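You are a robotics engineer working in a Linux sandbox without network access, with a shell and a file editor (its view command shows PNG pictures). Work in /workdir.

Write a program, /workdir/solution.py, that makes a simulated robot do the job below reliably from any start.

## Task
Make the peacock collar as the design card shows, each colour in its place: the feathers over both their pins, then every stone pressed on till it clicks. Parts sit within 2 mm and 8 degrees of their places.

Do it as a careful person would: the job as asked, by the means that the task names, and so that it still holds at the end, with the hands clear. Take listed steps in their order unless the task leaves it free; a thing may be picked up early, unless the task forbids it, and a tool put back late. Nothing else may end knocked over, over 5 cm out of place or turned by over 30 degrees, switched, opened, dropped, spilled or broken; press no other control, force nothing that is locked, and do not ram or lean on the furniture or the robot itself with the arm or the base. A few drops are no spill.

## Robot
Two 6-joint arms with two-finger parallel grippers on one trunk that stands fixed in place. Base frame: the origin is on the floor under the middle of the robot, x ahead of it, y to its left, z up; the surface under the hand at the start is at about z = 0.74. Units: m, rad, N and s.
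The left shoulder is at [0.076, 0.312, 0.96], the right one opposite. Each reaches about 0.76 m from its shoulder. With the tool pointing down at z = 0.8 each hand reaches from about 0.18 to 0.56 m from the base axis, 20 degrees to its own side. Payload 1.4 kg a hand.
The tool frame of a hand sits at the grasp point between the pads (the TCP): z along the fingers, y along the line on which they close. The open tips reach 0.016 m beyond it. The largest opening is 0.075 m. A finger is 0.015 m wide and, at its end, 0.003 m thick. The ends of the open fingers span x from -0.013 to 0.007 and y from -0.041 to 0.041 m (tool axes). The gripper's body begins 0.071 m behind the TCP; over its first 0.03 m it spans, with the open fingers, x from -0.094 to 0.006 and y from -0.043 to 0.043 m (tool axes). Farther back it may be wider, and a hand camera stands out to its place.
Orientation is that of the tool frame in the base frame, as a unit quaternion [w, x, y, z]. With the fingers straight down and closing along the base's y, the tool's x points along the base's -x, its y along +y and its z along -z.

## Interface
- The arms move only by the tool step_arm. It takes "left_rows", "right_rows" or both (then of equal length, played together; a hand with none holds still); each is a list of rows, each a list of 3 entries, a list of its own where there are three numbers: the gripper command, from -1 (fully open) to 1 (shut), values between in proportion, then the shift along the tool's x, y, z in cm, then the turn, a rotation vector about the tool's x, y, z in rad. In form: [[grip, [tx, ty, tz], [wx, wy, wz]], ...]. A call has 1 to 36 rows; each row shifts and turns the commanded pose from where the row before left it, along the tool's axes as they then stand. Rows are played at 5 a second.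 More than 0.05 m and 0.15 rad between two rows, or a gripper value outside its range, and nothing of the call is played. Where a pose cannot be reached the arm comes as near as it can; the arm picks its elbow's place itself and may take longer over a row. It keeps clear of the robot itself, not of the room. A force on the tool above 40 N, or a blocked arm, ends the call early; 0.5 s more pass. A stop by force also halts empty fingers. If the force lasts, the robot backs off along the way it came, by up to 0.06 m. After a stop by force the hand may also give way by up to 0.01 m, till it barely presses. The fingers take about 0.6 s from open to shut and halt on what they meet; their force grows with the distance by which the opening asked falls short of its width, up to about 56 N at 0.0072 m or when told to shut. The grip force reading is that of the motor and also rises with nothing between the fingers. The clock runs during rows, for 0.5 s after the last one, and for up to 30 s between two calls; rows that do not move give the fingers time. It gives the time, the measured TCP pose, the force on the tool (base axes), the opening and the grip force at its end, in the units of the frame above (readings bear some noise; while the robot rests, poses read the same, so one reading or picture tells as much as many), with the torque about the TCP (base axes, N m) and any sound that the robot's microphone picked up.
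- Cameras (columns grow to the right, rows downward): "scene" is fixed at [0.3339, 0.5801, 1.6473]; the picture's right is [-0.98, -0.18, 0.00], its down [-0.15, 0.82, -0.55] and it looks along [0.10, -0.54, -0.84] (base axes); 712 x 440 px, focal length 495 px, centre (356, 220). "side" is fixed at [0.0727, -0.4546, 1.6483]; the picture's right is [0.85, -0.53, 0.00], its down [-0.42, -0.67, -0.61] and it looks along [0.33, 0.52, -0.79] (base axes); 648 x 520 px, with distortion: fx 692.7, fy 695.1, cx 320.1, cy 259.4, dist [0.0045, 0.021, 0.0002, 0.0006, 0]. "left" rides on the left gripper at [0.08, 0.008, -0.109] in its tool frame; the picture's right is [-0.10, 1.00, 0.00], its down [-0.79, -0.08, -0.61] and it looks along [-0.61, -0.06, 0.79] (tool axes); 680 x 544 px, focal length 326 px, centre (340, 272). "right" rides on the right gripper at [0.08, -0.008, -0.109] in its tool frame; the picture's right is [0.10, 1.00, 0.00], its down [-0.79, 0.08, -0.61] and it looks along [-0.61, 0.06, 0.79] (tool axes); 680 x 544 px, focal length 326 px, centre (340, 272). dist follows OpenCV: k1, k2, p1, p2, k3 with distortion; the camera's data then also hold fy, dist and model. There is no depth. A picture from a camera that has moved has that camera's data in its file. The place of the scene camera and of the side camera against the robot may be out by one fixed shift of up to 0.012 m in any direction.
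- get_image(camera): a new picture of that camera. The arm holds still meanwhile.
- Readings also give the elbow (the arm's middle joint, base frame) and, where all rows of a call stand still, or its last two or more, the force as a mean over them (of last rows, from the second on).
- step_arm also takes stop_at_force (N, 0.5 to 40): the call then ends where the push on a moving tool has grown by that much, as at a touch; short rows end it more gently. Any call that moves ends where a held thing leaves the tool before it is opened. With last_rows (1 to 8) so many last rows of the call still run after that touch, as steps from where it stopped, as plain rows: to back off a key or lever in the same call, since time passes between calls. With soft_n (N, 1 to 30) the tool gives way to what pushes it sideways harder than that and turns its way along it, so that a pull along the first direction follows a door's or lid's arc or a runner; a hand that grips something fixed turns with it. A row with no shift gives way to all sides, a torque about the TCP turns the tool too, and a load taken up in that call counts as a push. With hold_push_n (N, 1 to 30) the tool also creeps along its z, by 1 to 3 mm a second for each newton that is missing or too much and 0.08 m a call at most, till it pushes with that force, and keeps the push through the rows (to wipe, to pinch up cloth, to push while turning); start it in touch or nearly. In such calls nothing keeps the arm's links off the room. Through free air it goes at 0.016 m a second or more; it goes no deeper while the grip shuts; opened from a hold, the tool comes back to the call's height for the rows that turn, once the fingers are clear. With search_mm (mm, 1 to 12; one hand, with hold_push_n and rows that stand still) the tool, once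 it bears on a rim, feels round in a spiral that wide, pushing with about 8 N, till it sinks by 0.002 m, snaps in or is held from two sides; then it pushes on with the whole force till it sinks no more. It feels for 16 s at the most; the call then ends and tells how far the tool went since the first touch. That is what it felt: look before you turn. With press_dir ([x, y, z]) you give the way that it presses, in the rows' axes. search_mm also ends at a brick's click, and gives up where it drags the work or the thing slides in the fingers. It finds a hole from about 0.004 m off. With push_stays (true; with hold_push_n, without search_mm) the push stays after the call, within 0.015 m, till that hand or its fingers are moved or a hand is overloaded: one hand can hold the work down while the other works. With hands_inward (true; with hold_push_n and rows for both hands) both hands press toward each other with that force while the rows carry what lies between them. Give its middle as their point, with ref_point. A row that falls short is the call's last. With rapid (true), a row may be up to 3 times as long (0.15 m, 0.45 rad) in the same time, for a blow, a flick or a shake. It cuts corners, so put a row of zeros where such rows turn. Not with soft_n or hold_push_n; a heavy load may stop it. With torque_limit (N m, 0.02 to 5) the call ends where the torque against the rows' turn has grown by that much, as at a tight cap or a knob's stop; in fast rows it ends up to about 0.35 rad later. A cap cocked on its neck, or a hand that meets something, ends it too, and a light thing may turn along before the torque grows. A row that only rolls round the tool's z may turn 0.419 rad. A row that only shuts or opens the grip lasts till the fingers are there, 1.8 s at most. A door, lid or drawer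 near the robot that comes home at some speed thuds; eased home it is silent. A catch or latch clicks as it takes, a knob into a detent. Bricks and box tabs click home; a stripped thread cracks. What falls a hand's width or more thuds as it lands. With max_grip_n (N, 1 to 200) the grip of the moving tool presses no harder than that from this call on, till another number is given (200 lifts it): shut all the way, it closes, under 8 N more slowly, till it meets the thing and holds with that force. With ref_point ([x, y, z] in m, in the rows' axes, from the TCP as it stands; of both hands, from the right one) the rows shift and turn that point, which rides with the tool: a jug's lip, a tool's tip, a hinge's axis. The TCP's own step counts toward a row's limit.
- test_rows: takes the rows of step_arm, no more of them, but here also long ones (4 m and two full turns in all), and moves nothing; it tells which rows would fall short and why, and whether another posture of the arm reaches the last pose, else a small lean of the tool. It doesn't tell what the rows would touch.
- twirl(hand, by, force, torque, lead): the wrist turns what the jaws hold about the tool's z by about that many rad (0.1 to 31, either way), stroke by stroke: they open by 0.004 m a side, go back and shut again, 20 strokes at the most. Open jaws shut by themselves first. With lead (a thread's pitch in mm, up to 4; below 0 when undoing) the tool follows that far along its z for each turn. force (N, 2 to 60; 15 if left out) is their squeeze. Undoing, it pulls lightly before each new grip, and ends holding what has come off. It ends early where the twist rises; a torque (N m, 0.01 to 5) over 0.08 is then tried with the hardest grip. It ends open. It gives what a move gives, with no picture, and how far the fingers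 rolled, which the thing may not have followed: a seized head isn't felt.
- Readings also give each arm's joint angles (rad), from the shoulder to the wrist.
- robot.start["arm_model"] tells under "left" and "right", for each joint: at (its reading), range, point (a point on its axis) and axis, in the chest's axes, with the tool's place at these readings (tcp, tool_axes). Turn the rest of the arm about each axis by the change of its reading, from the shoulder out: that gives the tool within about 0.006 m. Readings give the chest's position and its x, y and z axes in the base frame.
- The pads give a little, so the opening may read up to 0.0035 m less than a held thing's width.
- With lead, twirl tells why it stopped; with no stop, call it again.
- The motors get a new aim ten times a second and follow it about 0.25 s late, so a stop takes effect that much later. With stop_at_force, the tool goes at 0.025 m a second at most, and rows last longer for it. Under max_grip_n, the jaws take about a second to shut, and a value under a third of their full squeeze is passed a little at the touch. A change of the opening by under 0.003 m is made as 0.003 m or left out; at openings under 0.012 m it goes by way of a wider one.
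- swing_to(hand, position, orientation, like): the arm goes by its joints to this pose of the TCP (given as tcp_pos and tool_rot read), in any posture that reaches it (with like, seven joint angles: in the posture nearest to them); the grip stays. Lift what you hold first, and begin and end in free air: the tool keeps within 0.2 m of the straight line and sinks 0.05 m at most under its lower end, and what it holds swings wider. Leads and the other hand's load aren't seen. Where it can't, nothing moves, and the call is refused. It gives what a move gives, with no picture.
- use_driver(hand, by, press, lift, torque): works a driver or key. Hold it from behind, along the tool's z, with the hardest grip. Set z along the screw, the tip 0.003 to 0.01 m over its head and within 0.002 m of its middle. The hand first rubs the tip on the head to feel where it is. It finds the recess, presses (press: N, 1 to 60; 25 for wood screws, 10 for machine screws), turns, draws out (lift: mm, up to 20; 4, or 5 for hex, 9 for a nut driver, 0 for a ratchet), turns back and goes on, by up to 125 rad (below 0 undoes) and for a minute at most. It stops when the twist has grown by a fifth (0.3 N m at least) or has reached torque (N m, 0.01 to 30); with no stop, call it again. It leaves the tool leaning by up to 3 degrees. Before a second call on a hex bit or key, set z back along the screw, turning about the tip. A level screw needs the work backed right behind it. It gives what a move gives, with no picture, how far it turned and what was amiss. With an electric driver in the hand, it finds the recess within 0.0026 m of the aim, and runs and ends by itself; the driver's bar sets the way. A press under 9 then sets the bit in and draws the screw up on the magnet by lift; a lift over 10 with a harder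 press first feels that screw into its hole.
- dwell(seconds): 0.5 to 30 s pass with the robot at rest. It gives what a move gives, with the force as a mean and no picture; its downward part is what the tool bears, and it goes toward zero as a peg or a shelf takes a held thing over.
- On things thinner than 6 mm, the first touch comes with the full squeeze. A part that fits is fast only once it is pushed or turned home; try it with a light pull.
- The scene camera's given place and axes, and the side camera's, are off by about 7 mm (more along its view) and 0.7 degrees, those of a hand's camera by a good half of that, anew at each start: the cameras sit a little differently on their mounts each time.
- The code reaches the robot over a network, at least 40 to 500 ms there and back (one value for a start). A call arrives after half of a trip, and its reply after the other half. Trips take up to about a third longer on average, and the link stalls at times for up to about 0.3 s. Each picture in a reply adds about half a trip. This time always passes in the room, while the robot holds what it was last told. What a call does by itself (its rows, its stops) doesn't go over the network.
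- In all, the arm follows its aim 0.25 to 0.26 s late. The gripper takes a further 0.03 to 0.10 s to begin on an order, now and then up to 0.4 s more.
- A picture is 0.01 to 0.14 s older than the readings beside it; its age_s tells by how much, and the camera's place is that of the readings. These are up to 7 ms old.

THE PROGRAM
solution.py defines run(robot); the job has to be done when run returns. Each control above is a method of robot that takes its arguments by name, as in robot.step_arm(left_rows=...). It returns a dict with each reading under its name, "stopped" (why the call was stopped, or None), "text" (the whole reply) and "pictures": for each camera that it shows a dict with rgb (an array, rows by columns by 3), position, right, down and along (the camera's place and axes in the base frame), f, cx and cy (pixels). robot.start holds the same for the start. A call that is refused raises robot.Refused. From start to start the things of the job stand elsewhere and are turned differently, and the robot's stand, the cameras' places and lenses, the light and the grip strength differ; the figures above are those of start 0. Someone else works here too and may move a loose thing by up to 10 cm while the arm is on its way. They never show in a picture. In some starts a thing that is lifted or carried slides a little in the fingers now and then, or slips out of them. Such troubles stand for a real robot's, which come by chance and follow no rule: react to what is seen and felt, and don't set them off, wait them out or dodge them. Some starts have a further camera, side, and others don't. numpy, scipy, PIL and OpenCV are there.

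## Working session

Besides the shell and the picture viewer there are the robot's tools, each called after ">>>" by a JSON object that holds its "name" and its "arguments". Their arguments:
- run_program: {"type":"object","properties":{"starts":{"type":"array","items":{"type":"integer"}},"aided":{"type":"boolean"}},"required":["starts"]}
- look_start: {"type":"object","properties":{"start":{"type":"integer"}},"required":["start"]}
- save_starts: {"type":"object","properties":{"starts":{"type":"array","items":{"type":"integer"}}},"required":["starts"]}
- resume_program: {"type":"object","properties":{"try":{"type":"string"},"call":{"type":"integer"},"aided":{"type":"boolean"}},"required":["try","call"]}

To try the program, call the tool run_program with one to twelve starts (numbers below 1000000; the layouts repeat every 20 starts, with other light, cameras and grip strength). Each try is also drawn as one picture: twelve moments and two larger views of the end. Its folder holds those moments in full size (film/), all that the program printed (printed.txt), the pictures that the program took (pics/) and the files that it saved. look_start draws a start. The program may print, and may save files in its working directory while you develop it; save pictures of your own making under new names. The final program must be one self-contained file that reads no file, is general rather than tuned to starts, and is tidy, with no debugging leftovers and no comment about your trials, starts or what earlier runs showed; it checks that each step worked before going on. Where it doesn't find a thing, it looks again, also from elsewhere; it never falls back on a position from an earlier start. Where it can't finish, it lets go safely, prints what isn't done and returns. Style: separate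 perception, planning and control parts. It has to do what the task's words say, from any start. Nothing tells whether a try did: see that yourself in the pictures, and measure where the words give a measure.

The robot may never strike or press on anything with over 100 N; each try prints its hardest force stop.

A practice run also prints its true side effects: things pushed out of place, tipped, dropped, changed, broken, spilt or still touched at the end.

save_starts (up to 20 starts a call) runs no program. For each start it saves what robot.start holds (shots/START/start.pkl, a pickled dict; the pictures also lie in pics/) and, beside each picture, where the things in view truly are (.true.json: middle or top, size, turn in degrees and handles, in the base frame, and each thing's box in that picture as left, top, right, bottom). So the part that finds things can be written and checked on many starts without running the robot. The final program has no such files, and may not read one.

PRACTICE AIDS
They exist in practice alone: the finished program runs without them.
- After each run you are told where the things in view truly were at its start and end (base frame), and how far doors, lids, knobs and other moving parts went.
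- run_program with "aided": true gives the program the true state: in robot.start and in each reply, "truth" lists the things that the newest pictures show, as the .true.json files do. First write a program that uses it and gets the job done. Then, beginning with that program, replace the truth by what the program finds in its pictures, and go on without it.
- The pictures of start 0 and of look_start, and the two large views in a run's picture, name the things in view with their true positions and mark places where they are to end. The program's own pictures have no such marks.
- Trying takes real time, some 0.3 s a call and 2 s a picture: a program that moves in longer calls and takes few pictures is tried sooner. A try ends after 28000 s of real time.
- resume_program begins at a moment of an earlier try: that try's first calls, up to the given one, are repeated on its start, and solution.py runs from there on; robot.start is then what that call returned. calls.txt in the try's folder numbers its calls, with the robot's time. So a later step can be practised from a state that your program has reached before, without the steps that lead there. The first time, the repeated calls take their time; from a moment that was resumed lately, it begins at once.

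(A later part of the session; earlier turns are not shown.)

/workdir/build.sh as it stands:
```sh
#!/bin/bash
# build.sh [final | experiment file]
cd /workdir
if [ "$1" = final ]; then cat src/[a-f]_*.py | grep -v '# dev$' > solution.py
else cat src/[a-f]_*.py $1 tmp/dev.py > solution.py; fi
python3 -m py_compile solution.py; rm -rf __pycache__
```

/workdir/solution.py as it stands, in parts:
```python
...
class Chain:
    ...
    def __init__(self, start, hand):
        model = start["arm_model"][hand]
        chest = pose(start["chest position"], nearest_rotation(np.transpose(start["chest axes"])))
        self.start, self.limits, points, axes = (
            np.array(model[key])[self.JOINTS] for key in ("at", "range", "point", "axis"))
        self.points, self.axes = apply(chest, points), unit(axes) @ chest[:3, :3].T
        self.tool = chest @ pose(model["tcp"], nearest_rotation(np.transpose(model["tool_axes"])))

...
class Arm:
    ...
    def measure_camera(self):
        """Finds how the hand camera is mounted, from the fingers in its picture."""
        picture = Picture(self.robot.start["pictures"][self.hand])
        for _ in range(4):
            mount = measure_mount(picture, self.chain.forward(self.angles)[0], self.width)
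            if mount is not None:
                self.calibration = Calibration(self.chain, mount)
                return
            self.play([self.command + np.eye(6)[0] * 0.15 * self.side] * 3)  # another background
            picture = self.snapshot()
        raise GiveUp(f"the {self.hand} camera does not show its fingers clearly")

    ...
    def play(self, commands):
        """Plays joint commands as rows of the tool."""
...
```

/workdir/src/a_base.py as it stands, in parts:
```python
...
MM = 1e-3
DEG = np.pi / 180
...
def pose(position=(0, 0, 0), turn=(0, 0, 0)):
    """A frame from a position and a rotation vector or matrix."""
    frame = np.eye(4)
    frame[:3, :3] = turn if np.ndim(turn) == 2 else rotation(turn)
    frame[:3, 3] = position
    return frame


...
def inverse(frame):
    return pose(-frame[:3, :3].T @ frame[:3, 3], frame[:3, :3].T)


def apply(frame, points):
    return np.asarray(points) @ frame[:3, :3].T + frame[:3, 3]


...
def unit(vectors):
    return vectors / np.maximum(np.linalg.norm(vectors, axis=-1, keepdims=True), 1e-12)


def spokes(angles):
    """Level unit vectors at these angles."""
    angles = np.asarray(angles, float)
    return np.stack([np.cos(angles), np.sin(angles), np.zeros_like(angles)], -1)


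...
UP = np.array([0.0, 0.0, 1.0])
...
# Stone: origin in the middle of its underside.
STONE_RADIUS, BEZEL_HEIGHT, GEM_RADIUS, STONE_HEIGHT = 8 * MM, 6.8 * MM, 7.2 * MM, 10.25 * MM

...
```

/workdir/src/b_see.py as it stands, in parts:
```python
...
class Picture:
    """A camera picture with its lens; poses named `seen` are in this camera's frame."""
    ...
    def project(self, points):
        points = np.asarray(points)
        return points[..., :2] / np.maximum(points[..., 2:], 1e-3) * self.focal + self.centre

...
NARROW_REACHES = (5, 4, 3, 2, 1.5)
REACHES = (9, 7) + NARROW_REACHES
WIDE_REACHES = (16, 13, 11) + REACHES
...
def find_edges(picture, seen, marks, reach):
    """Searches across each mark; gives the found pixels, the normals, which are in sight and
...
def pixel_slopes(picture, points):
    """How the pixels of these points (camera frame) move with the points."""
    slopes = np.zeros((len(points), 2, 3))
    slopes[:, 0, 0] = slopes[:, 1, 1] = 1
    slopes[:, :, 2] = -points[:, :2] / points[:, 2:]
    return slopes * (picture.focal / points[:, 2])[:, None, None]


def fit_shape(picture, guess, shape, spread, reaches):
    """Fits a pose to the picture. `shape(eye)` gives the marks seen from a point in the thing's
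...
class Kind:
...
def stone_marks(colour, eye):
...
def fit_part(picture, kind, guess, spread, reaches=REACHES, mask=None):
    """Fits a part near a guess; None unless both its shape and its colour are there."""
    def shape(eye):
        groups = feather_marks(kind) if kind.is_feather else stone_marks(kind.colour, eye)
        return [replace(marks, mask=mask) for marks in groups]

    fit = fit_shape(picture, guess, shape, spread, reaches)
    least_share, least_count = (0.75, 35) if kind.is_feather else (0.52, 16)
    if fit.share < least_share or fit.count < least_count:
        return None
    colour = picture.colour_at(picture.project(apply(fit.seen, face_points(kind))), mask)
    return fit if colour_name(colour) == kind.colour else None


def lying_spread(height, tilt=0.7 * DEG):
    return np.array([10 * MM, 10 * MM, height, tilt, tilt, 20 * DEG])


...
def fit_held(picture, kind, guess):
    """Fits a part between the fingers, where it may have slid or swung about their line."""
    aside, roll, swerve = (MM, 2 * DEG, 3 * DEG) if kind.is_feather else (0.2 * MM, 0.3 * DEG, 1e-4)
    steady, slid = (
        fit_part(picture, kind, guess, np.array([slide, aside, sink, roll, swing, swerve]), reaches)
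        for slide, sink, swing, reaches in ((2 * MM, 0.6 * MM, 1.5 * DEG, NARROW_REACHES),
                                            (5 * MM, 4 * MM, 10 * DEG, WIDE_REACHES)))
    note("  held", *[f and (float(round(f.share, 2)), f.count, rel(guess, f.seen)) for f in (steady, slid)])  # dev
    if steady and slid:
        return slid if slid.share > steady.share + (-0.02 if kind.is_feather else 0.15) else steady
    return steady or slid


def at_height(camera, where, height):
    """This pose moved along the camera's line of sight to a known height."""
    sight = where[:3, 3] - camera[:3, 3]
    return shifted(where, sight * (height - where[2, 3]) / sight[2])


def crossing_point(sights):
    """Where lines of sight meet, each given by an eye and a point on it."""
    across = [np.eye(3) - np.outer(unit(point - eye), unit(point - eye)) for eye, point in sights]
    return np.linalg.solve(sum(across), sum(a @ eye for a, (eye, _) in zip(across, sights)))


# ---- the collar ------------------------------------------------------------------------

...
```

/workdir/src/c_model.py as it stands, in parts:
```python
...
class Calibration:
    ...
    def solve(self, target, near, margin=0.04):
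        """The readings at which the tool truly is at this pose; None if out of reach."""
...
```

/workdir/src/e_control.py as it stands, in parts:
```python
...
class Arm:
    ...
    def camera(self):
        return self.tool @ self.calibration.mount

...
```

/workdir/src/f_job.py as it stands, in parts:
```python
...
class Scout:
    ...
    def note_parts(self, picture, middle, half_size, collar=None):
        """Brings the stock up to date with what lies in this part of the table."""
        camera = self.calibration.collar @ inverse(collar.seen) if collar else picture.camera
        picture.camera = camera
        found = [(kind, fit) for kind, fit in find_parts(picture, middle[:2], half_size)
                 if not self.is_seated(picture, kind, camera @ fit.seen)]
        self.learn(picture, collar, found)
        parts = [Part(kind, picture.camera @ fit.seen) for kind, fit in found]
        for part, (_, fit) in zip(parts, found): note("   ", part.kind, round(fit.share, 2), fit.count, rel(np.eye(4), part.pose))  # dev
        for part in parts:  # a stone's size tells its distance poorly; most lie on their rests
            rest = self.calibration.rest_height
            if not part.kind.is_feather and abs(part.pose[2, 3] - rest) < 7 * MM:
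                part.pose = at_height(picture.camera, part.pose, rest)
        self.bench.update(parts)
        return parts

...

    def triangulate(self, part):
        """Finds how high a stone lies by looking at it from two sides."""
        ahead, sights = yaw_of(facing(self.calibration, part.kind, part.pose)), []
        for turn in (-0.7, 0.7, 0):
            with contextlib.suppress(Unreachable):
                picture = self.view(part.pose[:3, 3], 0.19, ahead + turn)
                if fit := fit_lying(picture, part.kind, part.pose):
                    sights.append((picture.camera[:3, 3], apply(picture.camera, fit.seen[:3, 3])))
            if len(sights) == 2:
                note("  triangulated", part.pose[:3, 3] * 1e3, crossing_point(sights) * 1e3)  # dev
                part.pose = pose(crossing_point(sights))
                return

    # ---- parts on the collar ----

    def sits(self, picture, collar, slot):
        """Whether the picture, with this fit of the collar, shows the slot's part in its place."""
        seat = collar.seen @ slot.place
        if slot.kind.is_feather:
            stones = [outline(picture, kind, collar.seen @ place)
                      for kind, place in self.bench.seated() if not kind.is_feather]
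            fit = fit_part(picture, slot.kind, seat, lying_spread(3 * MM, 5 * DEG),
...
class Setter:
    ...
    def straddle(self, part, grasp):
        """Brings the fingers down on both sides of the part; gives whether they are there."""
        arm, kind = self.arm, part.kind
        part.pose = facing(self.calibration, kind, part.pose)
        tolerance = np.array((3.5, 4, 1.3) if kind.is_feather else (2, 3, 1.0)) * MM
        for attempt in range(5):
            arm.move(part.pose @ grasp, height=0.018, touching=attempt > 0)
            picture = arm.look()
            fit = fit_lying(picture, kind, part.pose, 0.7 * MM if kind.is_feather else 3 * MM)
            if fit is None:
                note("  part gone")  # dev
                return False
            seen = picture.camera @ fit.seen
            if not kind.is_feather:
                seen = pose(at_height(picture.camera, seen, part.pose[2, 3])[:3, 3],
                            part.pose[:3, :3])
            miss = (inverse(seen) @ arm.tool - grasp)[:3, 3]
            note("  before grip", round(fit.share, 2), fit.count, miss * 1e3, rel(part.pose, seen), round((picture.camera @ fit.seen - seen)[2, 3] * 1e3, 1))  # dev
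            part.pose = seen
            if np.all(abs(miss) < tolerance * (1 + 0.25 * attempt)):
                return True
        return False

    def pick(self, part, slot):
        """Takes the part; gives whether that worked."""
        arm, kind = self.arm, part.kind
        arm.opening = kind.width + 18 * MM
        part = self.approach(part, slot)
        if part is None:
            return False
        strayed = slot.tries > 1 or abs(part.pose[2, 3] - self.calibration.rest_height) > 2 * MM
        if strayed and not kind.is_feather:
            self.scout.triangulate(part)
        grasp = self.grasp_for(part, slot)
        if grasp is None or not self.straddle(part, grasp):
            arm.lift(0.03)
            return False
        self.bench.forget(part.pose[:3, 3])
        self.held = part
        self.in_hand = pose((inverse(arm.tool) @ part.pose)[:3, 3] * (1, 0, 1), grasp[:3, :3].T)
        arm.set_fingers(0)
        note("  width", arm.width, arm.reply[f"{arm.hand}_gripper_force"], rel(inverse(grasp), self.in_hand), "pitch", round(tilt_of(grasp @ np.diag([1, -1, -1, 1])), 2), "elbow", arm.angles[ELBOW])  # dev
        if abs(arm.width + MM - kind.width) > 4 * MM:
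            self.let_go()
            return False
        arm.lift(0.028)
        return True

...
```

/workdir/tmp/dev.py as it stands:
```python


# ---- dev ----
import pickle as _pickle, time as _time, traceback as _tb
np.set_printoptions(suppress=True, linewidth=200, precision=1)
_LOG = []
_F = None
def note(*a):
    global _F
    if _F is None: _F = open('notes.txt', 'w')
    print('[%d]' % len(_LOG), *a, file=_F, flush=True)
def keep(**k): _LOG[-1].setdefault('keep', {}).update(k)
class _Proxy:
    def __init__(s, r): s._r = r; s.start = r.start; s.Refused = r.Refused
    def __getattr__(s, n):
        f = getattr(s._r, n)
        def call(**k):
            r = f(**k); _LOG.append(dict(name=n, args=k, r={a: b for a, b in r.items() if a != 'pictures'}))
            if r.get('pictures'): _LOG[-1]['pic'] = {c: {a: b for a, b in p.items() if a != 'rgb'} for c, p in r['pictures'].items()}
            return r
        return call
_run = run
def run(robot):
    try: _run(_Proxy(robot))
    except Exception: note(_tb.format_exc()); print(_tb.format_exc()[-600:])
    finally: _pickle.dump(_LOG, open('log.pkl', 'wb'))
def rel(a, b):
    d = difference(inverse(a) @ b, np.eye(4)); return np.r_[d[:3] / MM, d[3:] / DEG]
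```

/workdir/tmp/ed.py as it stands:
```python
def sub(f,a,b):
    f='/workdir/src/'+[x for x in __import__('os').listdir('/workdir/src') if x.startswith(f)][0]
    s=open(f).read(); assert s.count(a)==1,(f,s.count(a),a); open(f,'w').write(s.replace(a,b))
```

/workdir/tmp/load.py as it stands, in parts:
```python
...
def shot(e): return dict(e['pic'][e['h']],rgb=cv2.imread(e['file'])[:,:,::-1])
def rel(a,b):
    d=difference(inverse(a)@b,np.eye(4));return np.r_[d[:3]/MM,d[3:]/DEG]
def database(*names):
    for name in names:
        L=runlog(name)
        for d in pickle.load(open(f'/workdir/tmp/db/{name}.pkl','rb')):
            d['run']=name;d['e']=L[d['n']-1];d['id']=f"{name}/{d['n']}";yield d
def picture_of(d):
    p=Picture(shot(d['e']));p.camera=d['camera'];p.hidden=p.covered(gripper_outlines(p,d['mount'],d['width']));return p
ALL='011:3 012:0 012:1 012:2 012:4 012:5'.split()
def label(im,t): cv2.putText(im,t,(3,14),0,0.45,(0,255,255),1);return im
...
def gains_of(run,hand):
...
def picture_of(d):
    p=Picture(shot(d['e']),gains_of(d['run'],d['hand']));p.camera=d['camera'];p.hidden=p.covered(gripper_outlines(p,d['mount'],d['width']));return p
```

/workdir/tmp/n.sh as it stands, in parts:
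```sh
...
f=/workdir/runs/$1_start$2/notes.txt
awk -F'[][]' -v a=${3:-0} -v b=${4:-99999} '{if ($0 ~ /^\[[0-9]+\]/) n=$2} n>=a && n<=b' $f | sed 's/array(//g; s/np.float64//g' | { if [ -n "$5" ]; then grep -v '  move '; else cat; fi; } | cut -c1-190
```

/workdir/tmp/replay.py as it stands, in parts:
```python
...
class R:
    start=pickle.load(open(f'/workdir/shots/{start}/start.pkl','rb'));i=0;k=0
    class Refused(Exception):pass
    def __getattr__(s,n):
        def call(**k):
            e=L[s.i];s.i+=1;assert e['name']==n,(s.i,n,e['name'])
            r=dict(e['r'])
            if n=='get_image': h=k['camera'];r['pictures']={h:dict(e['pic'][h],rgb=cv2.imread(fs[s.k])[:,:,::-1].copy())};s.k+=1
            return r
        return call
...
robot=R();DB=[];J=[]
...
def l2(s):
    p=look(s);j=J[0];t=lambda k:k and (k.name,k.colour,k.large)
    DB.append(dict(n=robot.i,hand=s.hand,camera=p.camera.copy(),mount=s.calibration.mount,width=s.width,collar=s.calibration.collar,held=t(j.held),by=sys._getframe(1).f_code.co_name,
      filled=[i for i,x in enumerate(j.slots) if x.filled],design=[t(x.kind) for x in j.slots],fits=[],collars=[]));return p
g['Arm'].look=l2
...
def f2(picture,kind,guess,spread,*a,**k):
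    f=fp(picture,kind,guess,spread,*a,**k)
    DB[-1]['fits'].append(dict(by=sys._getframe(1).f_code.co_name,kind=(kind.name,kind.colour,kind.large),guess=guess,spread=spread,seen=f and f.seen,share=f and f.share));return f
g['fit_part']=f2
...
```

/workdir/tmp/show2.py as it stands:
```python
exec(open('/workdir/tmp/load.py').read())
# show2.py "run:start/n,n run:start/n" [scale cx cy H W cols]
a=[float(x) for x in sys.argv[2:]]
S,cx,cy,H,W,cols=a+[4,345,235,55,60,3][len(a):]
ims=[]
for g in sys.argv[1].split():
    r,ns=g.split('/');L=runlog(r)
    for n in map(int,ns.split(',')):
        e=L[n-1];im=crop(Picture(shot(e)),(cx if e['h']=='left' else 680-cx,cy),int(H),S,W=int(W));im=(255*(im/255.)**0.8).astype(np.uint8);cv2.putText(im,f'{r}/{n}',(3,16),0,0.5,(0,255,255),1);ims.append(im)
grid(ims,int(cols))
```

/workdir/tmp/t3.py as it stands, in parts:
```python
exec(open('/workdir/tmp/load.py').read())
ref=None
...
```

```bash
cd /workdir; python3 - <<'E'
exec(open('/workdir/tmp/ed.py').read())
sub('e','''self.play([self.command + np.eye(6)[0] * 0.15 * self.side] * 3)  # another background''','''self.play([self.command - (0.15, 0, 0, 0, 0, 0)] * 3)  # outward, for another background''')
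import pickle
s=pickle.load(open('/workdir/shots/3/start.pkl','rb'));print(s['arm_model']['left']['range'])
E
./build.sh; python3 -m pyflakes solution.py 2>&1 | head
```

```text
[[-2.58309, 3.01942], [-1.53589, 2.05949], [0.0, 0.0], [0.03491, 3.05433], [-1.53589, 1.53589], [0.03491, 3.10669], [-2.05949, 2.05949]]
python3.13: No module named pyflakes
```

>>> {"name": "run_program", "arguments": {"starts": [20,21], "aided": true}}

```text
start 20: the program ran to its end; ended at 39 s after 18 calls; force stops 0; side effects: none; picture: runs/016_start20/film.png
truly, at the start (base frame, m): large feather drop middle [0.383, -0.164, 0.758], turned 178.0 degrees; feather drop middle [0.551, 0.279, 0.758], turned -180.0 degrees; feather drop middle [0.523, -0.267, 0.758], turned 178.0 degrees; feather drop middle [0.551, 0.384, 0.758], turned -180.0 degrees; feather drop middle [0.527, -0.162, 0.758], turned 178.0 degrees; feather drop middle [0.551, 0.228, 0.758], turned -180.0 degrees; feather drop middle [0.521, -0.318, 0.758], turned 178.0 degrees; feather drop middle [0.551, 0.333, 0.758], turned -180.0 degrees; feather drop middle [0.525, -0.213, 0.758], turned 178.0 degrees; snap stone middle [0.455, 0.28, 0.76], turned 90.0 degrees; snap stone middle [0.4, 0.23, 0.76], turned 90.0 degrees; snap stone middle [0.427, -0.261, 0.76], turned 88.0 degrees; snap stone middle [0.4, 0.325, 0.76], turned 90.0 degrees; snap stone middle [0.37, -0.309, 0.76], turned 88.0 degrees; snap stone middle [0.455, 0.23, 0.76], turned 90.0 degrees; snap stone middle [0.373, -0.214, 0.76], turned 88.0 degrees
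truly, at the end (base frame, m): large feather drop middle [0.383, -0.164, 0.758], turned 178.0 degrees; feather drop middle [0.551, 0.279, 0.758], turned -180.0 degrees; feather drop middle [0.523, -0.267, 0.758], turned 178.0 degrees; feather drop middle [0.551, 0.384, 0.758], turned -180.0 degrees; feather drop middle [0.527, -0.162, 0.758], turned 178.0 degrees; feather drop middle [0.551, 0.228, 0.758], turned -180.0 degrees; feather drop middle [0.521, -0.318, 0.758], turned 178.0 degrees; feather drop middle [0.551, 0.333, 0.758], turned -180.0 degrees; feather drop middle [0.525, -0.213, 0.758], turned 178.0 degrees; snap stone middle [0.455, 0.28, 0.76], turned 90.0 degrees; snap stone middle [0.4, 0.23, 0.76], turned 90.0 degrees; snap stone middle [0.427, -0.261, 0.76], turned 88.0 degrees; snap stone middle [0.4, 0.325, 0.76], turned 90.0 degrees; snap stone middle [0.37, -0.309, 0.76], turned 88.0 degrees; snap stone middle [0.455, 0.23, 0.76], turned 90.0 degrees; snap stone middle [0.373, -0.214, 0.76], turned 88.0 degrees
Stopped: the design card cannot be read.
Not done: the whole collar

start 21: the program ran to its end; ended at 619 s after 399 calls; force stops 0; side effects: none; picture: runs/016_start21/film.png
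truly, at the start (base frame, m): large feather drop middle [0.386, -0.218, 0.758], turned -178.0 degrees; feather drop middle [0.52, 0.237, 0.758], turned -180.0 degrees; feather drop middle [0.532, -0.311, 0.758], turned -178.0 degrees; feather drop middle [0.52, 0.342, 0.758], turned -180.0 degrees; feather drop middle [0.529, -0.206, 0.758], turned -178.0 degrees; feather drop middle [0.52, 0.186, 0.758], turned -180.0 degrees; feather drop middle [0.534, -0.362, 0.758], turned -178.0 degrees; feather drop middle [0.52, 0.291, 0.758], turned -180.0 degrees; feather drop middle [0.531, -0.257, 0.758], turned -178.0 degrees; snap stone middle [0.423, 0.239, 0.76], turned 90.0 degrees; snap stone middle [0.368, 0.189, 0.76], turned 90.0 degrees; snap stone middle [0.436, -0.312, 0.76], turned 92.0 degrees; snap stone middle [0.368, 0.284, 0.76], turned 90.0 degrees; snap stone middle [0.382, -0.363, 0.76], turned 92.0 degrees; snap stone middle [0.423, 0.189, 0.76], turned 90.0 degrees; snap stone middle [0.38, -0.268, 0.76], turned 92.0 degrees
truly, at the end (base frame, m): large feather drop middle [0.394, -0.013, 0.762], turned 179.0 degrees; feather drop middle [0.463, 0.078, 0.762], turned 112.0 degrees; feather drop middle [0.408, -0.053, 0.762], turned -157.0 degrees; feather drop middle [0.431, 0.058, 0.762], turned 133.0 degrees; feather drop middle [0.43, -0.084, 0.762], turned -134.0 degrees; feather drop middle [0.409, 0.027, 0.762], turned 155.0 degrees; feather drop middle [0.461, -0.105, 0.762], turned -113.0 degrees; feather drop middle [0.5, 0.085, 0.762], turned 89.0 degrees; feather drop middle [0.498, -0.112, 0.762], turned -91.0 degrees; snap stone middle [0.391, -0.013, 0.771], turned 56.0 degrees; snap stone middle [0.4, 0.031, 0.771], turned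 71.0 degrees; snap stone middle [0.457, -0.114, 0.771], turned 118.0 degrees; snap stone middle [0.424, 0.064, 0.771], turned 59.0 degrees; snap stone middle [0.498, -0.122, 0.771], turned 124.0 degrees; snap stone middle [0.459, 0.087, 0.771], turned 78.0 degrees; snap stone middle [0.4, -0.057, 0.771], turned 121.0 degrees
Stopped: a stone does not go on.
Not done: teal stone on the band's right stud
```

```bash
cd /workdir; grep -v '  move' runs/016_start20/notes.txt | cut -c1-150; python3 tmp/show2.py "016:20/11,13" 0.9 340 272 272 340 2; grep -n "band's right" runs/016_start21/notes.txt | head -3; grep -v '  move' runs/016_start21/notes.txt | grep -A22 -m2 "== .*band's right" | cut -c1-150
```

```text
[3] found collar right 0.9859154929577465 420 [493.9  41.3 758.5   0.    0.    1.9] [ 98.4 101.4 100.2]
[5]   collar 0.95 394 [ 0.7 -1.1 -0.3 -0.1  0.4 -0. ]
[7]   collar 0.99 392 [ 0.3  0.2 -0.1  0.1 -0.3  0.2]
[9]   collar 0.94 388 [ 0.6 -0.5  0.5 -0.  -0.  -0.1]
[11] card None
[13] card None
[15] card None
[17] card None
341:[240] == right teal stone on the band's right stud try 1 from [ 429.7 -256.4  754.6]
375:[265] == right teal stone on the band's right stud try 2 from [ 432.7 -254.3  754.6]
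503:[374] == left teal stone on the band's right stud try 3 from [421.9  63.2 753.6]
[240] == right teal stone on the band's right stud try 1 from [ 429.7 -256.4  754.6]
[242]     teal stone 1.0 59 [ 435.6 -253.5  750.6    0.    -0.4   -6.6]
[244]   before grip 0.64 38 [-0.9  0.  -1. ] [ 0.7 -0.1 -0.   0.   0.   0. ] -3.5
[245]   width 0.0153 51.3 [1. 0. 1. 0. 0. 0.] pitch 0.35 elbow 2.066
[248]   held (0.54, 21, array([-0.4,  0.3,  0.5, -0. , -2. , -0. ])) None
[248]   collar 0.89 184 [ 0.3  0.2 -0.3 -0.1  0.1  0.3]
[250]   held (0.67, 26, array([ 1. , -0.2,  0.1,  0. , -1.9, -0. ])) (0.75, 30, array([ 6.5,  0. , -3.7, -0.1, -7.1,  0. ]))
[250]   collar 0.89 176 [ 0.3  0.2 -0.2 -0.   0.1  0.1]
[250]   PART-SLOT [ 1.4 -0.2  4.4  0.2 -1.9 -0.2] lead [0. 0.]
[252]   held (0.57, 21, array([ 1. , -0.1, -0.6, -0. , -1.2,  0. ])) (0.82, 33, array([ 5.7,  0.2, -4.1, -0.1, -6.1,  0. ]))
[252]   collar 0.88 177 [ 0.9  0.2 -0.7 -0.   0.1  0.4]
[252]   PART-SLOT [ 5.1  0.2 -1.8  0.  -6.1 -0.6] lead [-0.7  0.1]
[254]   held (0.76, 31, array([-0.1,  0.1, -0.1, -0. ,  0.5, -0. ])) (0.76, 31, array([ 0. ,  0.1, -0.3, -0. ,  0.6,  0. ]))
[254]   collar 0.89 206 [ 0.5  0.3 -0.3  0.1  0.1  0.3]
[254]   PART-SLOT [-4.8 -0.2  1.4 -0.2  0.9 -0.5] lead [-2.4  0. ]
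[256]   held (0.78, 32, array([-0.1,  0. ,  0.2, -0. , -1.6, -0. ])) (0.78, 32, array([-0.3, -0. ,  0.5, -0. , -2.3, -0. ]))
[256]   collar 0.89 207 [ 0.8 -0.2 -0.8  0.   0.1  0.3]
[256]   PART-SLOT [-6.4  0.4 -2.2 -0.1 -0.7 -0.5] lead [-1.2  0.1]
[256] INTERRUPTED the right hand does not reach [ 0.5 -0.1  0.8]
[263]   collar 0.98 169 [ 1.2 -1.2 -0.4 -0.1  0.2  0.1]
[263]     orange stone 0.58 26 [612.8 -25.2 750.8  11.6   9.4   0.3]
[263]    -> False
[263] == right orange stone on ray 1 try 1 from [608.  -26.  754.9]
--
[265] == right teal stone on the band's right stud try 2 from [ 432.7 -254.3  754.6]
[267]    -> False
[268] == left blue stone on ray 2 try 1 from [422.9 188.3 753.3]
[270]     blue stone 1.0 38 [368.7 189.1 755.3   0.   -0.2   3.1]
[270]     blue stone 1.0 59 [421.8 189.1 757.4   0.    0.1   8.6]
[270]     green stone 0.98 58 [422.1 237.8 758.1  -0.1   0.1  -5.6]
[270]     orange stone 0.85 50 [424.2 282.8 755.3   0.6  -0.9  -1.1]
[270]     teal stone 0.53 31 [419.4  67.  747.5  43.1   4.2 -12.1]
[272]   before grip 1.0 59 [-0.7  0.2  1.1] [ 1.4 -0.3  0.   0.   0.   0. ] -0.2
[274]   before grip 0.98 58 [ 1.6  0.8 -1. ] [-1.4 -0.2 -0.   0.   0.   0. ] -1.8
[275]   width 0.015 50.8 [-1.7  0.   1.   0.   0.   0. ] pitch 0.1 elbow 1.681
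[278]   held (0.89, 33, array([ 0.8, -0.1,  0.3,  0. , -0.6, -0. ])) (0.89, 33, array([ 0.4, -0.1,  0.9,  0. , -0.9, -0. ]))
[278]   collar 0.99 307 [ 0.1 -0.9  0.4 -0.1  0.2  0.4]
[280]   held (0.92, 34, array([ 0.1, -0. ,  0.2,  0. , -0.8, -0. ])) (0.89, 33, array([-0.2,  0. ,  0.6, -0. , -1.1, -0. ]))
[280]   collar 0.99 276 [-0.2 -0.1 -0.4 -0.   0.1 -0.7]
[280]   PART-SLOT [ 0.2 -0.5  1.6  0.  -1.3  0.4] lead [0. 0.]
[281]   press 12 [-1.5, 1.1, 9.4] [-3.  3. -1.  3.  0.  1.] [-0.2  1.6 -1. ]
[282]   HEARD snap
[282]   press 18 [0.6, -1.3, 18.3] [-2.  5.  2. -2.  2.  0.] [-0.3  1.6 -2.6]
[286]    -> True
[286] == left orange stone on ray 1 try 2 from [425.1 283.6 753.5]
[288]     orange stone 1.0 38 [369.3 284.9 756.4   0.2  -0.1  -4.1]
[288]     green stone 0.98 58 [422.8 240.4 755.3   0.4   0.    9.4]
```

View /workdir/tmp/a.png

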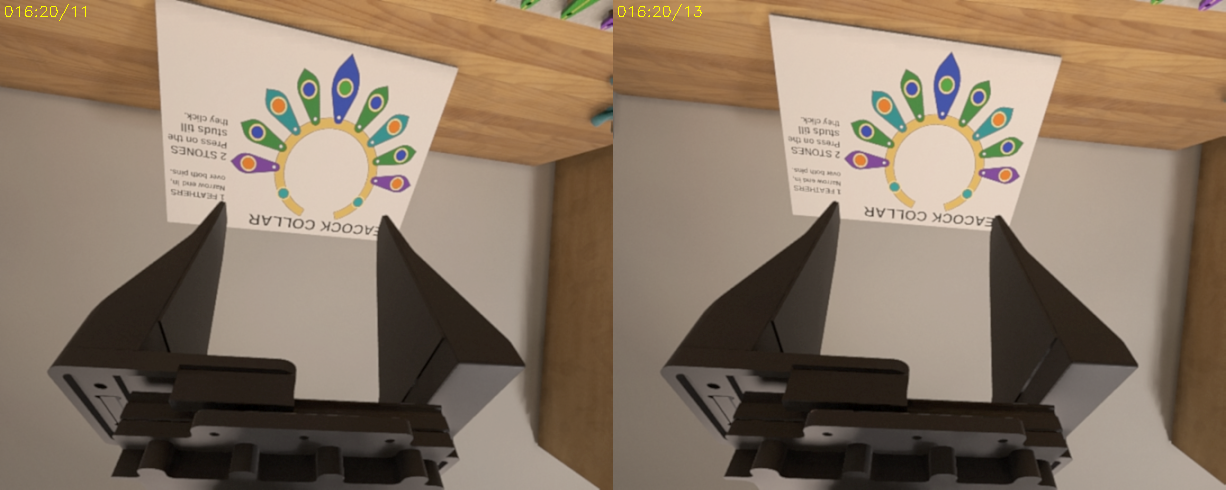

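```bash
cd /workdir; python3 - <<'E'
import re
s=open('tmp/replay.py').read()
s=s.replace("""held=t(j.held),""","""held=t(j.setter and j.setter.held and j.setter.held.kind),gains=s.gains.copy(),""").replace("enumerate(j.slots)","enumerate(j.bench.slots)").replace("in j.slots]","in j.bench.slots]")
s=s.replace("by=sys._getframe(1).f_code.co_name,kind=","by=' '.join(sys._getframe(i).f_code.co_name for i in (1,2,3)),kind=")
s=s.replace("start=pickle.load(open(f'/workdir/shots/{start}/start.pkl','rb'))","start=pickle.load(open(d+'/start.pkl','rb'))")
open('tmp/replay2.py','w').write(s)
s=open('tmp/dev.py').read()
s=s.replace("    try: _run(","    _pickle.dump(robot.start, open('start.pkl', 'wb'))\n    try: _run(")
open('tmp/dev.py','w').write(s)
E
python3 tmp/show2.py "016:21/244,248,250,252,254,256" 5 345 243 36 40 3
```

```text
(no output)
```

>>> {"name": "save_starts", "arguments": {"starts": [21]}}

```text
shots/21: start.pkl, pics/000_scene.true.json, pics/000_right.true.json, pics/000_left.true.json, pics/000_side.true.json
```

View /workdir/tmp/a.png

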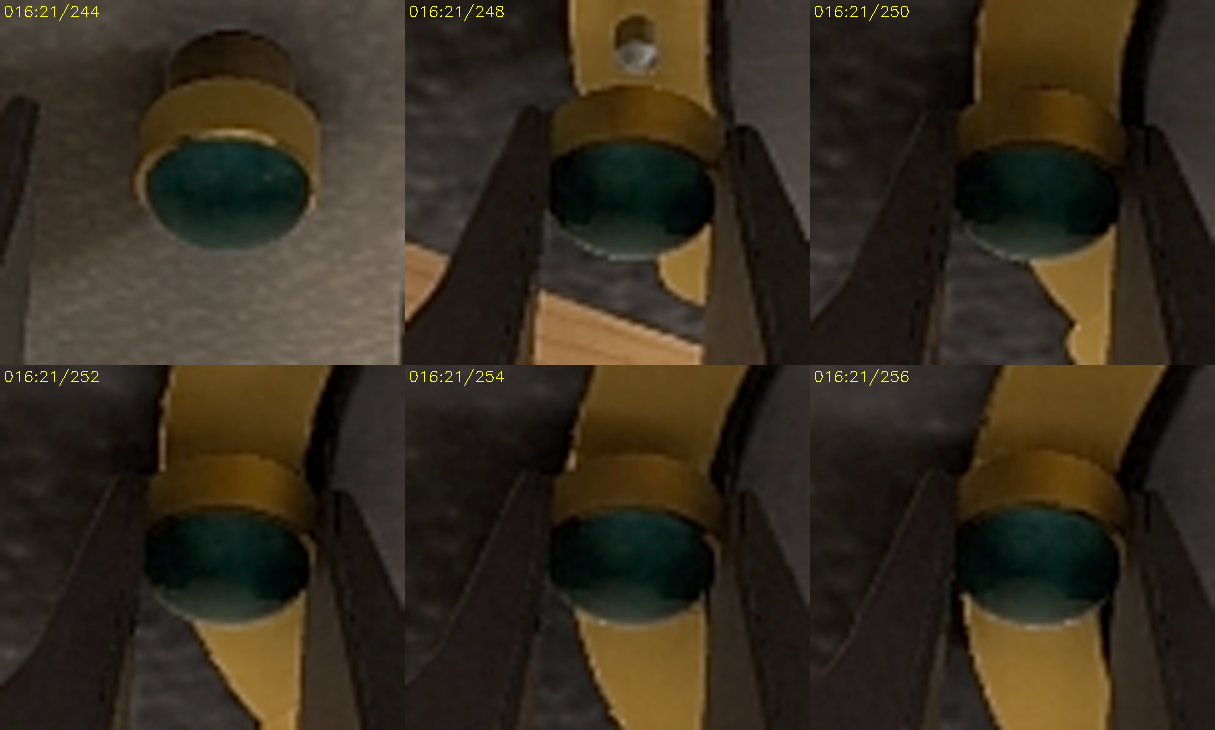

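```bash
cd /workdir; cp shots/21/start.pkl runs/016_start21/; python3 tmp/replay2.py 016:21; python3 - <<'E'
s=open('/workdir/tmp/load.py').read()
s=s.replace("p=Picture(shot(d['e']),gains_of(d['run'],d['hand']))","p=Picture(shot(d['e']),d['gains'] if 'gains' in d else gains_of(d['run'],d['hand']))").replace("012:5'.split()","012:5 016:21'.split()")
open('/workdir/tmp/load.py','w').write(s)
E
cat > tmp/t25.py <<'E'
exec(open('/workdir/tmp/load.py').read())
import collections
# mean profile of rgb across the stone's edges, for stones on rests before the grip
R=collections.defaultdict(list);S=[]
for d in database(*ALL):
    fs=[f for f in d['fits'] if f['kind'][0]=='stone' and (f['by']=='pick' or 'straddle' in f['by'])][:1]
    for f in fs:
        p=picture_of(d);kind=Kind(*f['kind'])
        g=inverse(p.camera)@at_height(p.camera,p.camera@f['guess'],d['collar'][2,3]-0.0036)
        fit=fit_shape(p,g,lambda eye:stone_marks(kind.colour,eye),lying_spread(5*MM,0.1*DEG),REACHES)
        w=p.camera@fit.seen;dz=(w[2,3]-d['collar'][2,3]+0.0036)/MM
        seen=inverse(p.camera)@at_height(p.camera,w,d['collar'][2,3]-0.0036)
        res=[]
        for m in stone_marks(kind.colour,inverse(seen)[:3,3]):
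            found,n,ins,good=find_edges(p,seen,m,2.5);e=((found-p.project(apply(seen,m.points)))*n).sum(1);e[~good]=np.nan
            k=len(e);res+=[np.nanmedian(np.r_[e[:4],e[-4:]]),np.nanmedian(e[k//2-3:k//2+4])]
        R[kind.colour].append([dz,fit.share]+res);S.append((d['id'],kind,seen))
for c,v in R.items():
    v=np.array(v);print(c,len(v),'dz share | near: side mid | horizon: side mid | bottom: side mid\n  ',np.nanmean(v,0),'\n  ',np.nanstd(v,0))
pickle.dump([(i,(k.name,k.colour),s) for i,k,s in S],open('tmp/t25.pkl','wb'))
E
python3 tmp/t25.py 2>&1 | grep -v Warn
```

```text
Stopped: a stone does not go on.
Not done: teal stone on the band's right stud
016:21 399 399
blue 31 dz share | near: side mid | horizon: side mid | bottom: side mid
   [-2.71  0.41  0.22  0.28 -0.36  0.17 -0.1  -0.34] 
   [1.07 0.32 0.17 0.22 0.16 0.22 0.15 0.24]
orange 30 dz share | near: side mid | horizon: side mid | bottom: side mid
   [-2.78  0.42  0.61  0.67  0.01 -0.21 -0.07 -0.27] 
   [1.05 0.26 0.21 0.29 0.2  0.2  0.18 0.18]
teal 26 dz share | near: side mid | horizon: side mid | bottom: side mid
   [-3.37  0.59 -0.04  0.49 -0.79 -0.   -0.09 -0.49] 
   [1.25 0.34 0.21 0.61 0.31 0.37 0.11 0.2 ]
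green 5 dz share | near: side mid | horizon: side mid | bottom: side mid
   [-1.73  0.87  0.02 -0.   -0.81 -0.03 -0.2  -0.3 ] 
   [0.79 0.04 0.08 0.23 0.25 0.21 0.05 0.07]
```

```bash
cd /workdir; cat > tmp/t26.py <<'E'
exec(open('/workdir/tmp/load.py').read())
k=0
for d in database('011:3'):
    fs=[f for f in d['fits'] if f['kind'][0]=='stone' and (f['by']=='pick' or 'straddle' in f['by'])][:1]
    for f in fs:
        p=picture_of(d);kind=Kind(*f['kind']);g=f['guess'];k+=1
        if k>5: break
        for sp in ((0.7*MM,0.7*DEG),(3*MM,0.7*DEG),(5*MM,0.1*DEG)):
            o=[]
            for R in (REACHES,REACHES+(1.5,),REACHES+(1.5,1.5,1.5)):
                fit=fit_shape(p,g,lambda eye:stone_marks(kind.colour,eye),lying_spread(*sp),R);o.append((round(float(fit.share),2),rel(g,fit.seen).round(1)))
            print(d['id'],kind,*o[0],*o[1],*o[2])
E
python3 tmp/t26.py
```

```text
011:3/187 blue stone 0.81 [-0.1 -0.1 -0.3  0.1 -0.7  2.7] 0.85 [-0.2 -0.1 -0.2  0.  -0.7  6.9] 0.85 [-0.3 -0.1 -0.1  0.1 -0.7 -7.2]
011:3/187 blue stone 0.22 [ 0.8 -0.1 -1.8  0.  -0.1  2.3] 0.78 [  1.3  -0.   -2.2   0.1  -0.4 -10.8] 0.76 [ 0.8 -0.1 -1.6  0.1 -0.4  4.5]
011:3/187 blue stone 0.19 [ 1.7 -0.2 -3.2 -0.  -0.   0.6] 0.58 [  2.5   0.   -4.1   0.   -0.  -12.4] 0.68 [ 1.3 -0.1 -2.6  0.  -0.  -5.2]
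011:3/204 orange stone 0.93 [ 0.3  0.3 -0.2 -0.3 -0.9  7.4] 0.76 [ 0.4  0.4 -0.3 -0.2 -0.7  3.3] 0.75 [ 0.4  0.3 -0.3 -0.3 -0.7 -0.1]
011:3/204 orange stone 0.69 [ 0.3  0.3 -0.2 -0.2 -0.6 -5.8] 0.68 [  0.7   0.4  -0.8  -0.2  -0.5 -11.8] 0.63 [ 1.7  0.5 -2.  -0.2 -0.3 -8.6]
011:3/204 orange stone 0.29 [ 2.1  0.5 -2.5 -0.  -0.  -7.9] 0.53 [  1.6   0.5  -1.9  -0.   -0.  -11.2] 0.58 [  1.1   0.4  -1.2  -0.   -0.  -12.5]
011:3/221 blue stone 0.98 [ 0.4 -0.  -0.4  0.1 -1.1  1.7] 0.98 [ 0.4 -0.1 -0.4  0.1 -1.2  3.7] 0.98 [ 0.4 -0.1 -0.4  0.1 -1.1  2.9]
011:3/221 blue stone 0.2 [ 1.4 -0.  -1.9 -0.  -0.2  2.2] 0.93 [  2.3   0.1  -2.8   0.1  -0.7 -12.6] 0.85 [ 0.9 -0.  -1.1  0.1 -0.7 -1.8]
011:3/221 blue stone 0.2 [ 2.8  0.1 -3.6 -0.  -0.   8.7] 0.39 [ 3.1  0.1 -3.9 -0.  -0.  15.3] 0.56 [ 0.7 -0.  -1.  -0.  -0.   0.7]
011:3/238 orange stone 0.88 [ 1.1  0.4 -0.4 -0.2 -1.   7.2] 0.81 [ 1.1  0.4 -0.4 -0.1 -0.9  3.2] 0.81 [ 1.1  0.4 -0.3 -0.2 -0.8  0.1]
011:3/238 orange stone 0.63 [ 2.4  0.5 -2.  -0.2 -0.5 17.4] 0.93 [ 1.   0.4 -0.2 -0.4 -1.  21.7] 0.78 [ 1.8  0.4 -1.2  0.2 -0.6 10.5]
011:3/238 orange stone 0.05 [ 2.8  0.5 -2.5 -0.  -0.  10.6] 0.59 [ 1.5  0.4 -0.9 -0.  -0.  16.8] 0.63 [ 1.4  0.4 -0.8 -0.  -0.  -6.3]
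011:3/255 teal stone 0.95 [ 1.3  0.9 -0.3  0.3 -1.   1.3] 0.95 [ 1.3  0.9 -0.3  0.3 -1.  -2.3] 0.95 [ 1.3  0.9 -0.3  0.3 -1.  -2.5]
011:3/255 teal stone 0.59 [ 3.3  1.1 -3.   0.1 -0.3  4.2] 0.85 [ 3.5  1.1 -3.1  0.1 -0.4  8.2] 0.86 [ 3.9  1.1 -3.8  0.2 -0.4  5.9]
011:3/255 teal stone 0.27 [ 4.4  1.2 -4.5  0.  -0.   8.1] 0.54 [ 4.6  1.2 -4.8  0.  -0.  14.3] 0.9 [ 5.   1.2 -5.2  0.  -0.  23.4]
```

```bash
cd /workdir; python3 - <<'E'
exec(open('/workdir/tmp/ed.py').read())
sub('b','''    fit = fit_shape(picture, guess, shape, spread, reaches)
    least_share''','''    if not kind.is_feather:
        spread = np.r_[spread[:5], 1e-5]  # round, so its turn is left alone
    fit = fit_shape(picture, guess, shape, spread, reaches)
    least_share''')
E
sed -i 's/lying_spread(5\*MM,0.1\*DEG),REACHES/np.r_[lying_spread(8*MM,0.1*DEG)[:5],1e-5],REACHES/' tmp/t25.py; python3 tmp/t25.py 2>&1 | grep -v Warn
```

```text
blue 31 dz share | near: side mid | horizon: side mid | bottom: side mid
   [-0.68  0.97  0.15  0.14 -0.29  0.29 -0.16 -0.48] 
   [0.89 0.04 0.15 0.13 0.18 0.19 0.11 0.18]
orange 30 dz share | near: side mid | horizon: side mid | bottom: side mid
   [-0.34  0.95  0.51  0.39  0.15  0.02 -0.19 -0.55] 
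   [0.8  0.04 0.15 0.22 0.21 0.23 0.14 0.13]
teal 26 dz share | near: side mid | horizon: side mid | bottom: side mid
   [-1.8   0.92 -0.08  0.37 -0.74  0.09 -0.14 -0.61] 
   [0.8  0.08 0.2  0.59 0.32 0.38 0.1  0.19]
green 5 dz share | near: side mid | horizon: side mid | bottom: side mid
   [-1.33  0.89  0.01 -0.04 -0.8   0.01 -0.2  -0.33] 
   [0.27 0.05 0.08 0.23 0.25 0.2  0.05 0.08]
```

```bash
cd /workdir; cat > tmp/t27.py <<'E'
exec(open('/workdir/tmp/load.py').read())
from scipy.optimize import least_squares
S={i:(Kind(*k),s) for i,k,s in pickle.load(open('tmp/t25.pkl','rb'))};D=[]
for d in database(*ALL):
    if d['id'] not in S: continue
    kind,seen=S[d['id']];p=picture_of(d);G=[]
    for m in stone_marks(kind.colour,inverse(seen)[:3,3]):
        found,n,ins,good=find_edges(p,seen,m,2.5);G.append((found,n,good))
    p.rgb=None;p._channels=None;D.append((kind,seen,p,G))
def model(x,eye):
    rn,hn,rd,hd,top,rb=x*MM
    facing=np.arctan2(eye[1],eye[0]);across=spokes(facing+np.pi/2);gem=np.array([rd,rd,top-hd])
    sight=unit((eye-hd*UP)/gem);away=np.cross(across,sight);away*=np.sign(away[2])
    a=np.linspace(-80,80,17)[:,None]*DEG;hor=np.cos(a)*away+np.sin(a)*across;ns=spokes(facing+np.linspace(-82,82,21)*DEG)
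    return ns*rn+hn*UP,hor*gem+hd*UP,ns*rb
def res(x,parts=False):
    out=[]
    for kind,seen,p,G in D:
        P=np.concatenate(model(x,inverse(seen)[:3,3]));f,n,g=(np.concatenate(v) for v in zip(*G))
        c=apply(seen,P);e=((f-p.project(c))*n).sum(1);J=(np.einsum('ni,nij->nj',n,pixel_slopes(p,c))@seen[:3,:3])[:,:2]
        w=g/(0.25+e**2);t=np.linalg.solve(J.T@(w[:,None]*J),J.T@(w*e));e=(e-J@t)*g;out.append(e)
    return np.array(out) if parts else np.concatenate(out)
x0=np.array([7.2,6.8,7.2,6.8,10.25,8])
for name,free in (('all',[0,1,2,3,4,5]),('same height',None)):
    if free: r=least_squares(res,x0,loss='soft_l1',f_scale=0.3);x=r.x
    else:
        ex=lambda y:np.array([y[0],y[1],y[2],y[1],y[3],y[4]]);r=least_squares(lambda y:res(ex(y)),x0[[0,1,2,4,5]],loss='soft_l1',f_scale=0.3);x=ex(r.x)
    print(name,x,r.cost,np.abs(res(x0)).mean(),np.abs(res(x)).mean());E=res(x,True)
    print(np.median(E,0).round(1))
E
python3 tmp/t27.py
```

```text
all [ 7.26  6.45  7.24  5.92 10.96  7.95] 233.41050652978674 0.3701990918468162 0.2818558749441603
[-0.1 -0.1 -0.   0.  -0.  -0.1 -0.1 -0.2 -0.2 -0.2 -0.2 -0.1  0.   0.2  0.2  0.1  0.1  0.1 -0.  -0.1 -0.1  0.   0.1  0.1  0.2  0.2  0.2  0.2  0.1  0.1  0.1  0.1  0.1 -0.1 -0.2 -0.1 -0.2 -0.1 -0.
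  0.   0.   0.  -0.   0.1  0.1 -0.2 -0.3 -0.3 -0.3 -0.2 -0.2 -0.1  0.1  0.1  0.   0.   0.   0.   0.1]
same height [ 7.25  6.44  7.11  6.44 10.69  7.95] 234.1884320501012 0.3701990918468162 0.2820520195032613
[-0.1 -0.1 -0.   0.  -0.  -0.1 -0.1 -0.2 -0.2 -0.2 -0.2 -0.1  0.   0.2  0.2  0.1  0.1  0.1 -0.  -0.1 -0.1  0.1  0.1  0.1  0.1  0.1  0.2  0.1  0.1  0.1  0.1  0.1  0.  -0.1 -0.2 -0.1 -0.2 -0.  -0.
  0.   0.   0.  -0.   0.1  0.1 -0.2 -0.3 -0.3 -0.3 -0.2 -0.2 -0.1  0.1  0.1  0.   0.   0.   0.   0.1]
```

```bash
cd /workdir; python3 - <<'E'
exec(open('/workdir/tmp/ed.py').read())
sub('a','8 * MM, 6.8 * MM, 7.2 * MM, 10.25 * MM','8 * MM, 6.45 * MM, 7.2 * MM, 10.6 * MM')
s=open('src/b_see.py').read()
a=s.index('def crossing_point');b=s.index('# ---- the collar ---');s=s[:a]+s[b:];open('src/b_see.py','w').write(s)
s=open('src/f_job.py').read()
a=s.index('    def triangulate');b=s.index('    # ---- parts on the collar');s=s[:a]+s[b:];open('src/f_job.py','w').write(s)
sub('f','''        strayed = slot.tries > 1 or abs(part.pose[2, 3] - self.calibration.rest_height) > 2 * MM
        if strayed and not kind.is_feather:
            self.scout.triangulate(part)
''','')
sub('f','''part.pose, 0.7 * MM if kind.is_feather else 3 * MM)''','''part.pose, 0.7 * MM)''')
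sub('f','''            if not kind.is_feather:
                seen = pose(at_height(picture.camera, seen, part.pose[2, 3])[:3, 3],
                            part.pose[:3, :3])
''','')
sub('f',''', round((picture.camera @ fit.seen - seen)[2, 3] * 1e3, 1))  # dev''',''')  # dev''')
sub('f','abs(part.pose[2, 3] - rest) < 7 * MM','abs(part.pose[2, 3] - rest) < 3 * MM')
sub('b','(0.2 * MM, 0.3 * DEG, 1e-4)','(0.2 * MM, 0.3 * DEG, 0)')
E
cat > tmp/t28.py <<'E'
exec(open('/workdir/tmp/load.py').read())
import collections
R=collections.defaultdict(list)
for d in database(*ALL):
    if d['held'] and d['held'][0]=='stone' and d['fits']:
        f=d['fits'][0];p=picture_of(d);kind=Kind(*f['kind']);g=f['guess']
        if 'held' not in f['by'] and 'listcomp' not in f['by'] and 'genexpr' not in f['by']: continue
        a,b=(fit_part(p,kind,g,np.array([sl,0.2*MM,si,0.3*DEG,sw,0]),r) for sl,si,sw,r in((2*MM,0.6*MM,1.5*DEG,NARROW_REACHES),(5*MM,4*MM,10*DEG,WIDE_REACHES)))
        if a and b: R[kind.colour].append([a.share,b.share,*rel(g,a.seen)[[0,2,4]],*rel(g,b.seen)[[0,2,4]]])
        if not(a and b) or a.share<0.72 or abs(rel(a.seen,b.seen)[2])>3: print(d['id'],kind,a and (round(a.share,2),rel(g,a.seen)),b and (round(b.share,2),rel(g,b.seen)))
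for c,v in R.items():
    v=np.array(v);print(c,len(v),v.mean(0),v.std(0),v[:,:2].min(0))
E
python3 tmp/t28.py | sed 's/np.float64//g;s/array//g'; python3 tmp/t25.py 2>&1 | grep -v Warn
```

```text
011:3/347 green stone ((0.95), ([ 0.52,  0.01, -0.46,  0.03,  0.22, -0.  ])) ((0.62), ([-14.81,  -0.42,  10.55,   0.14,  33.7 ,   0.  ]))
012:1/266 teal stone ((0.61), ([-0.64,  0.15,  0.22, -0.03, -1.3 , -0.  ])) ((0.62), ([-1.16,  0.13,  0.76, -0.03, -1.77, -0.  ]))
012:1/355 green stone ((0.95), ([ 0.3 , -0.11, -0.29,  0.09,  1.04, -0.  ])) ((0.57), ([-12.78,  -0.04,  11.27,   0.05,  22.89,   0.  ]))
012:2/351 green stone ((0.95), ([-0.01, -0.02,  0.21,  0.09,  1.16,  0.  ])) ((0.55), ([-10.55,   0.03,   9.09,   0.02,  21.35,   0.  ]))
012:4/239 teal stone ((0.69), ([ 0.11,  0.03,  0.01,  0.03,  0.95, -0.  ])) ((0.74), ([-0.3 , -0.02,  0.38,  0.04,  1.86,  0.  ]))
012:4/260 orange stone ((0.97), ([ 0.23,  0.1 , -0.34, -0.06,  0.91,  0.  ])) ((0.58), ([-7.66, -0.08,  8.66,  0.07, 10.02,  0.  ]))
012:4/325 orange stone ((0.92), ([-0.07, -0.19,  0.43,  0.  , -1.16,  0.  ])) ((0.59), ([-10.12,   0.21,  12.46,  -0.03,   9.24,   0.  ]))
012:4/375 green stone ((0.78), ([ 1.23, -0.16, -0.21,  0.05,  0.3 , -0.  ])) ((0.79), ([ 3.62, -0.18, -4.01,  0.07,  3.04, -0.  ]))
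012:4/377 green stone ((0.86), ([ 1.26, -0.08,  0.01,  0.04, -0.08,  0.  ])) ((0.71), ([-15.38,   0.08,  14.04,  -0.01,  30.34,   0.  ]))
016:21/210 blue stone ((0.89), ([ 0.6 , -0.03,  0.33, -0.01,  0.68,  0.  ])) ((0.83), ([ 3.38,  0.19, -4.37, -0.11,  3.92,  0.  ]))
016:21/248 teal stone ((0.72), ([ 0.88,  0.05,  0.16, -0.05, -3.3 ,  0.  ])) ((0.79), ([ 2.64, -0.01, -0.76, -0.07, -6.17,  0.  ]))
016:21/250 teal stone ((0.68), ([ 1.32, -0.18, -0.11,  0.03, -0.83,  0.  ])) ((0.77), ([ 5.53,  0.01, -3.03, -0.04, -4.74, -0.  ]))
016:21/252 teal stone None ((0.85), ([ 4.82,  0.23, -3.53, -0.09, -3.42,  0.  ]))
blue 49 [0.92 0.94 0.06 0.16 0.36 0.02 0.16 0.72] [0.05 0.05 0.6  0.31 0.98 1.25 1.59 1.58] [0.79 0.81]
orange 48 [ 0.95  0.94  0.2  -0.07 -0.45  0.02  0.16 -0.27] [0.03 0.08 0.49 0.38 0.98 2.14 2.55 2.49] [0.89 0.58]
teal 26 [ 0.83  0.86  0.27  0.   -0.39  0.7  -0.3  -0.92] [0.1  0.08 0.5  0.26 1.43 1.41 1.05 2.56] [0.61 0.62]
green 10 [ 0.91  0.8   0.6  -0.15  0.98 -4.55  3.71 12.26] [ 0.06  0.17  0.58  0.28  0.64  7.38  6.38 12.53] [0.78 0.55]
blue 31 dz share | near: side mid | horizon: side mid | bottom: side mid
   [-0.17  0.98  0.12 -0.06 -0.23  0.17 -0.03 -0.21] 
   [0.78 0.03 0.15 0.13 0.19 0.18 0.11 0.14]
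orange 30 dz share | near: side mid | horizon: side mid | bottom: side mid
   [ 0.02  0.97  0.42  0.13  0.22 -0.07 -0.1  -0.33] 
   [0.75 0.03 0.12 0.15 0.22 0.27 0.14 0.1 ]
teal 26 dz share | near: side mid | horizon: side mid | bottom: side mid
   [-1.37  0.95 -0.18  0.01 -0.66 -0.12 -0.03 -0.37] 
   [0.67 0.06 0.17 0.45 0.33 0.35 0.11 0.13]
green 5 dz share | near: side mid | horizon: side mid | bottom: side mid
   [-0.73  0.91 -0.02 -0.31 -0.73 -0.07 -0.12 -0.11] 
   [0.23 0.03 0.07 0.23 0.25 0.22 0.06 0.07]
```

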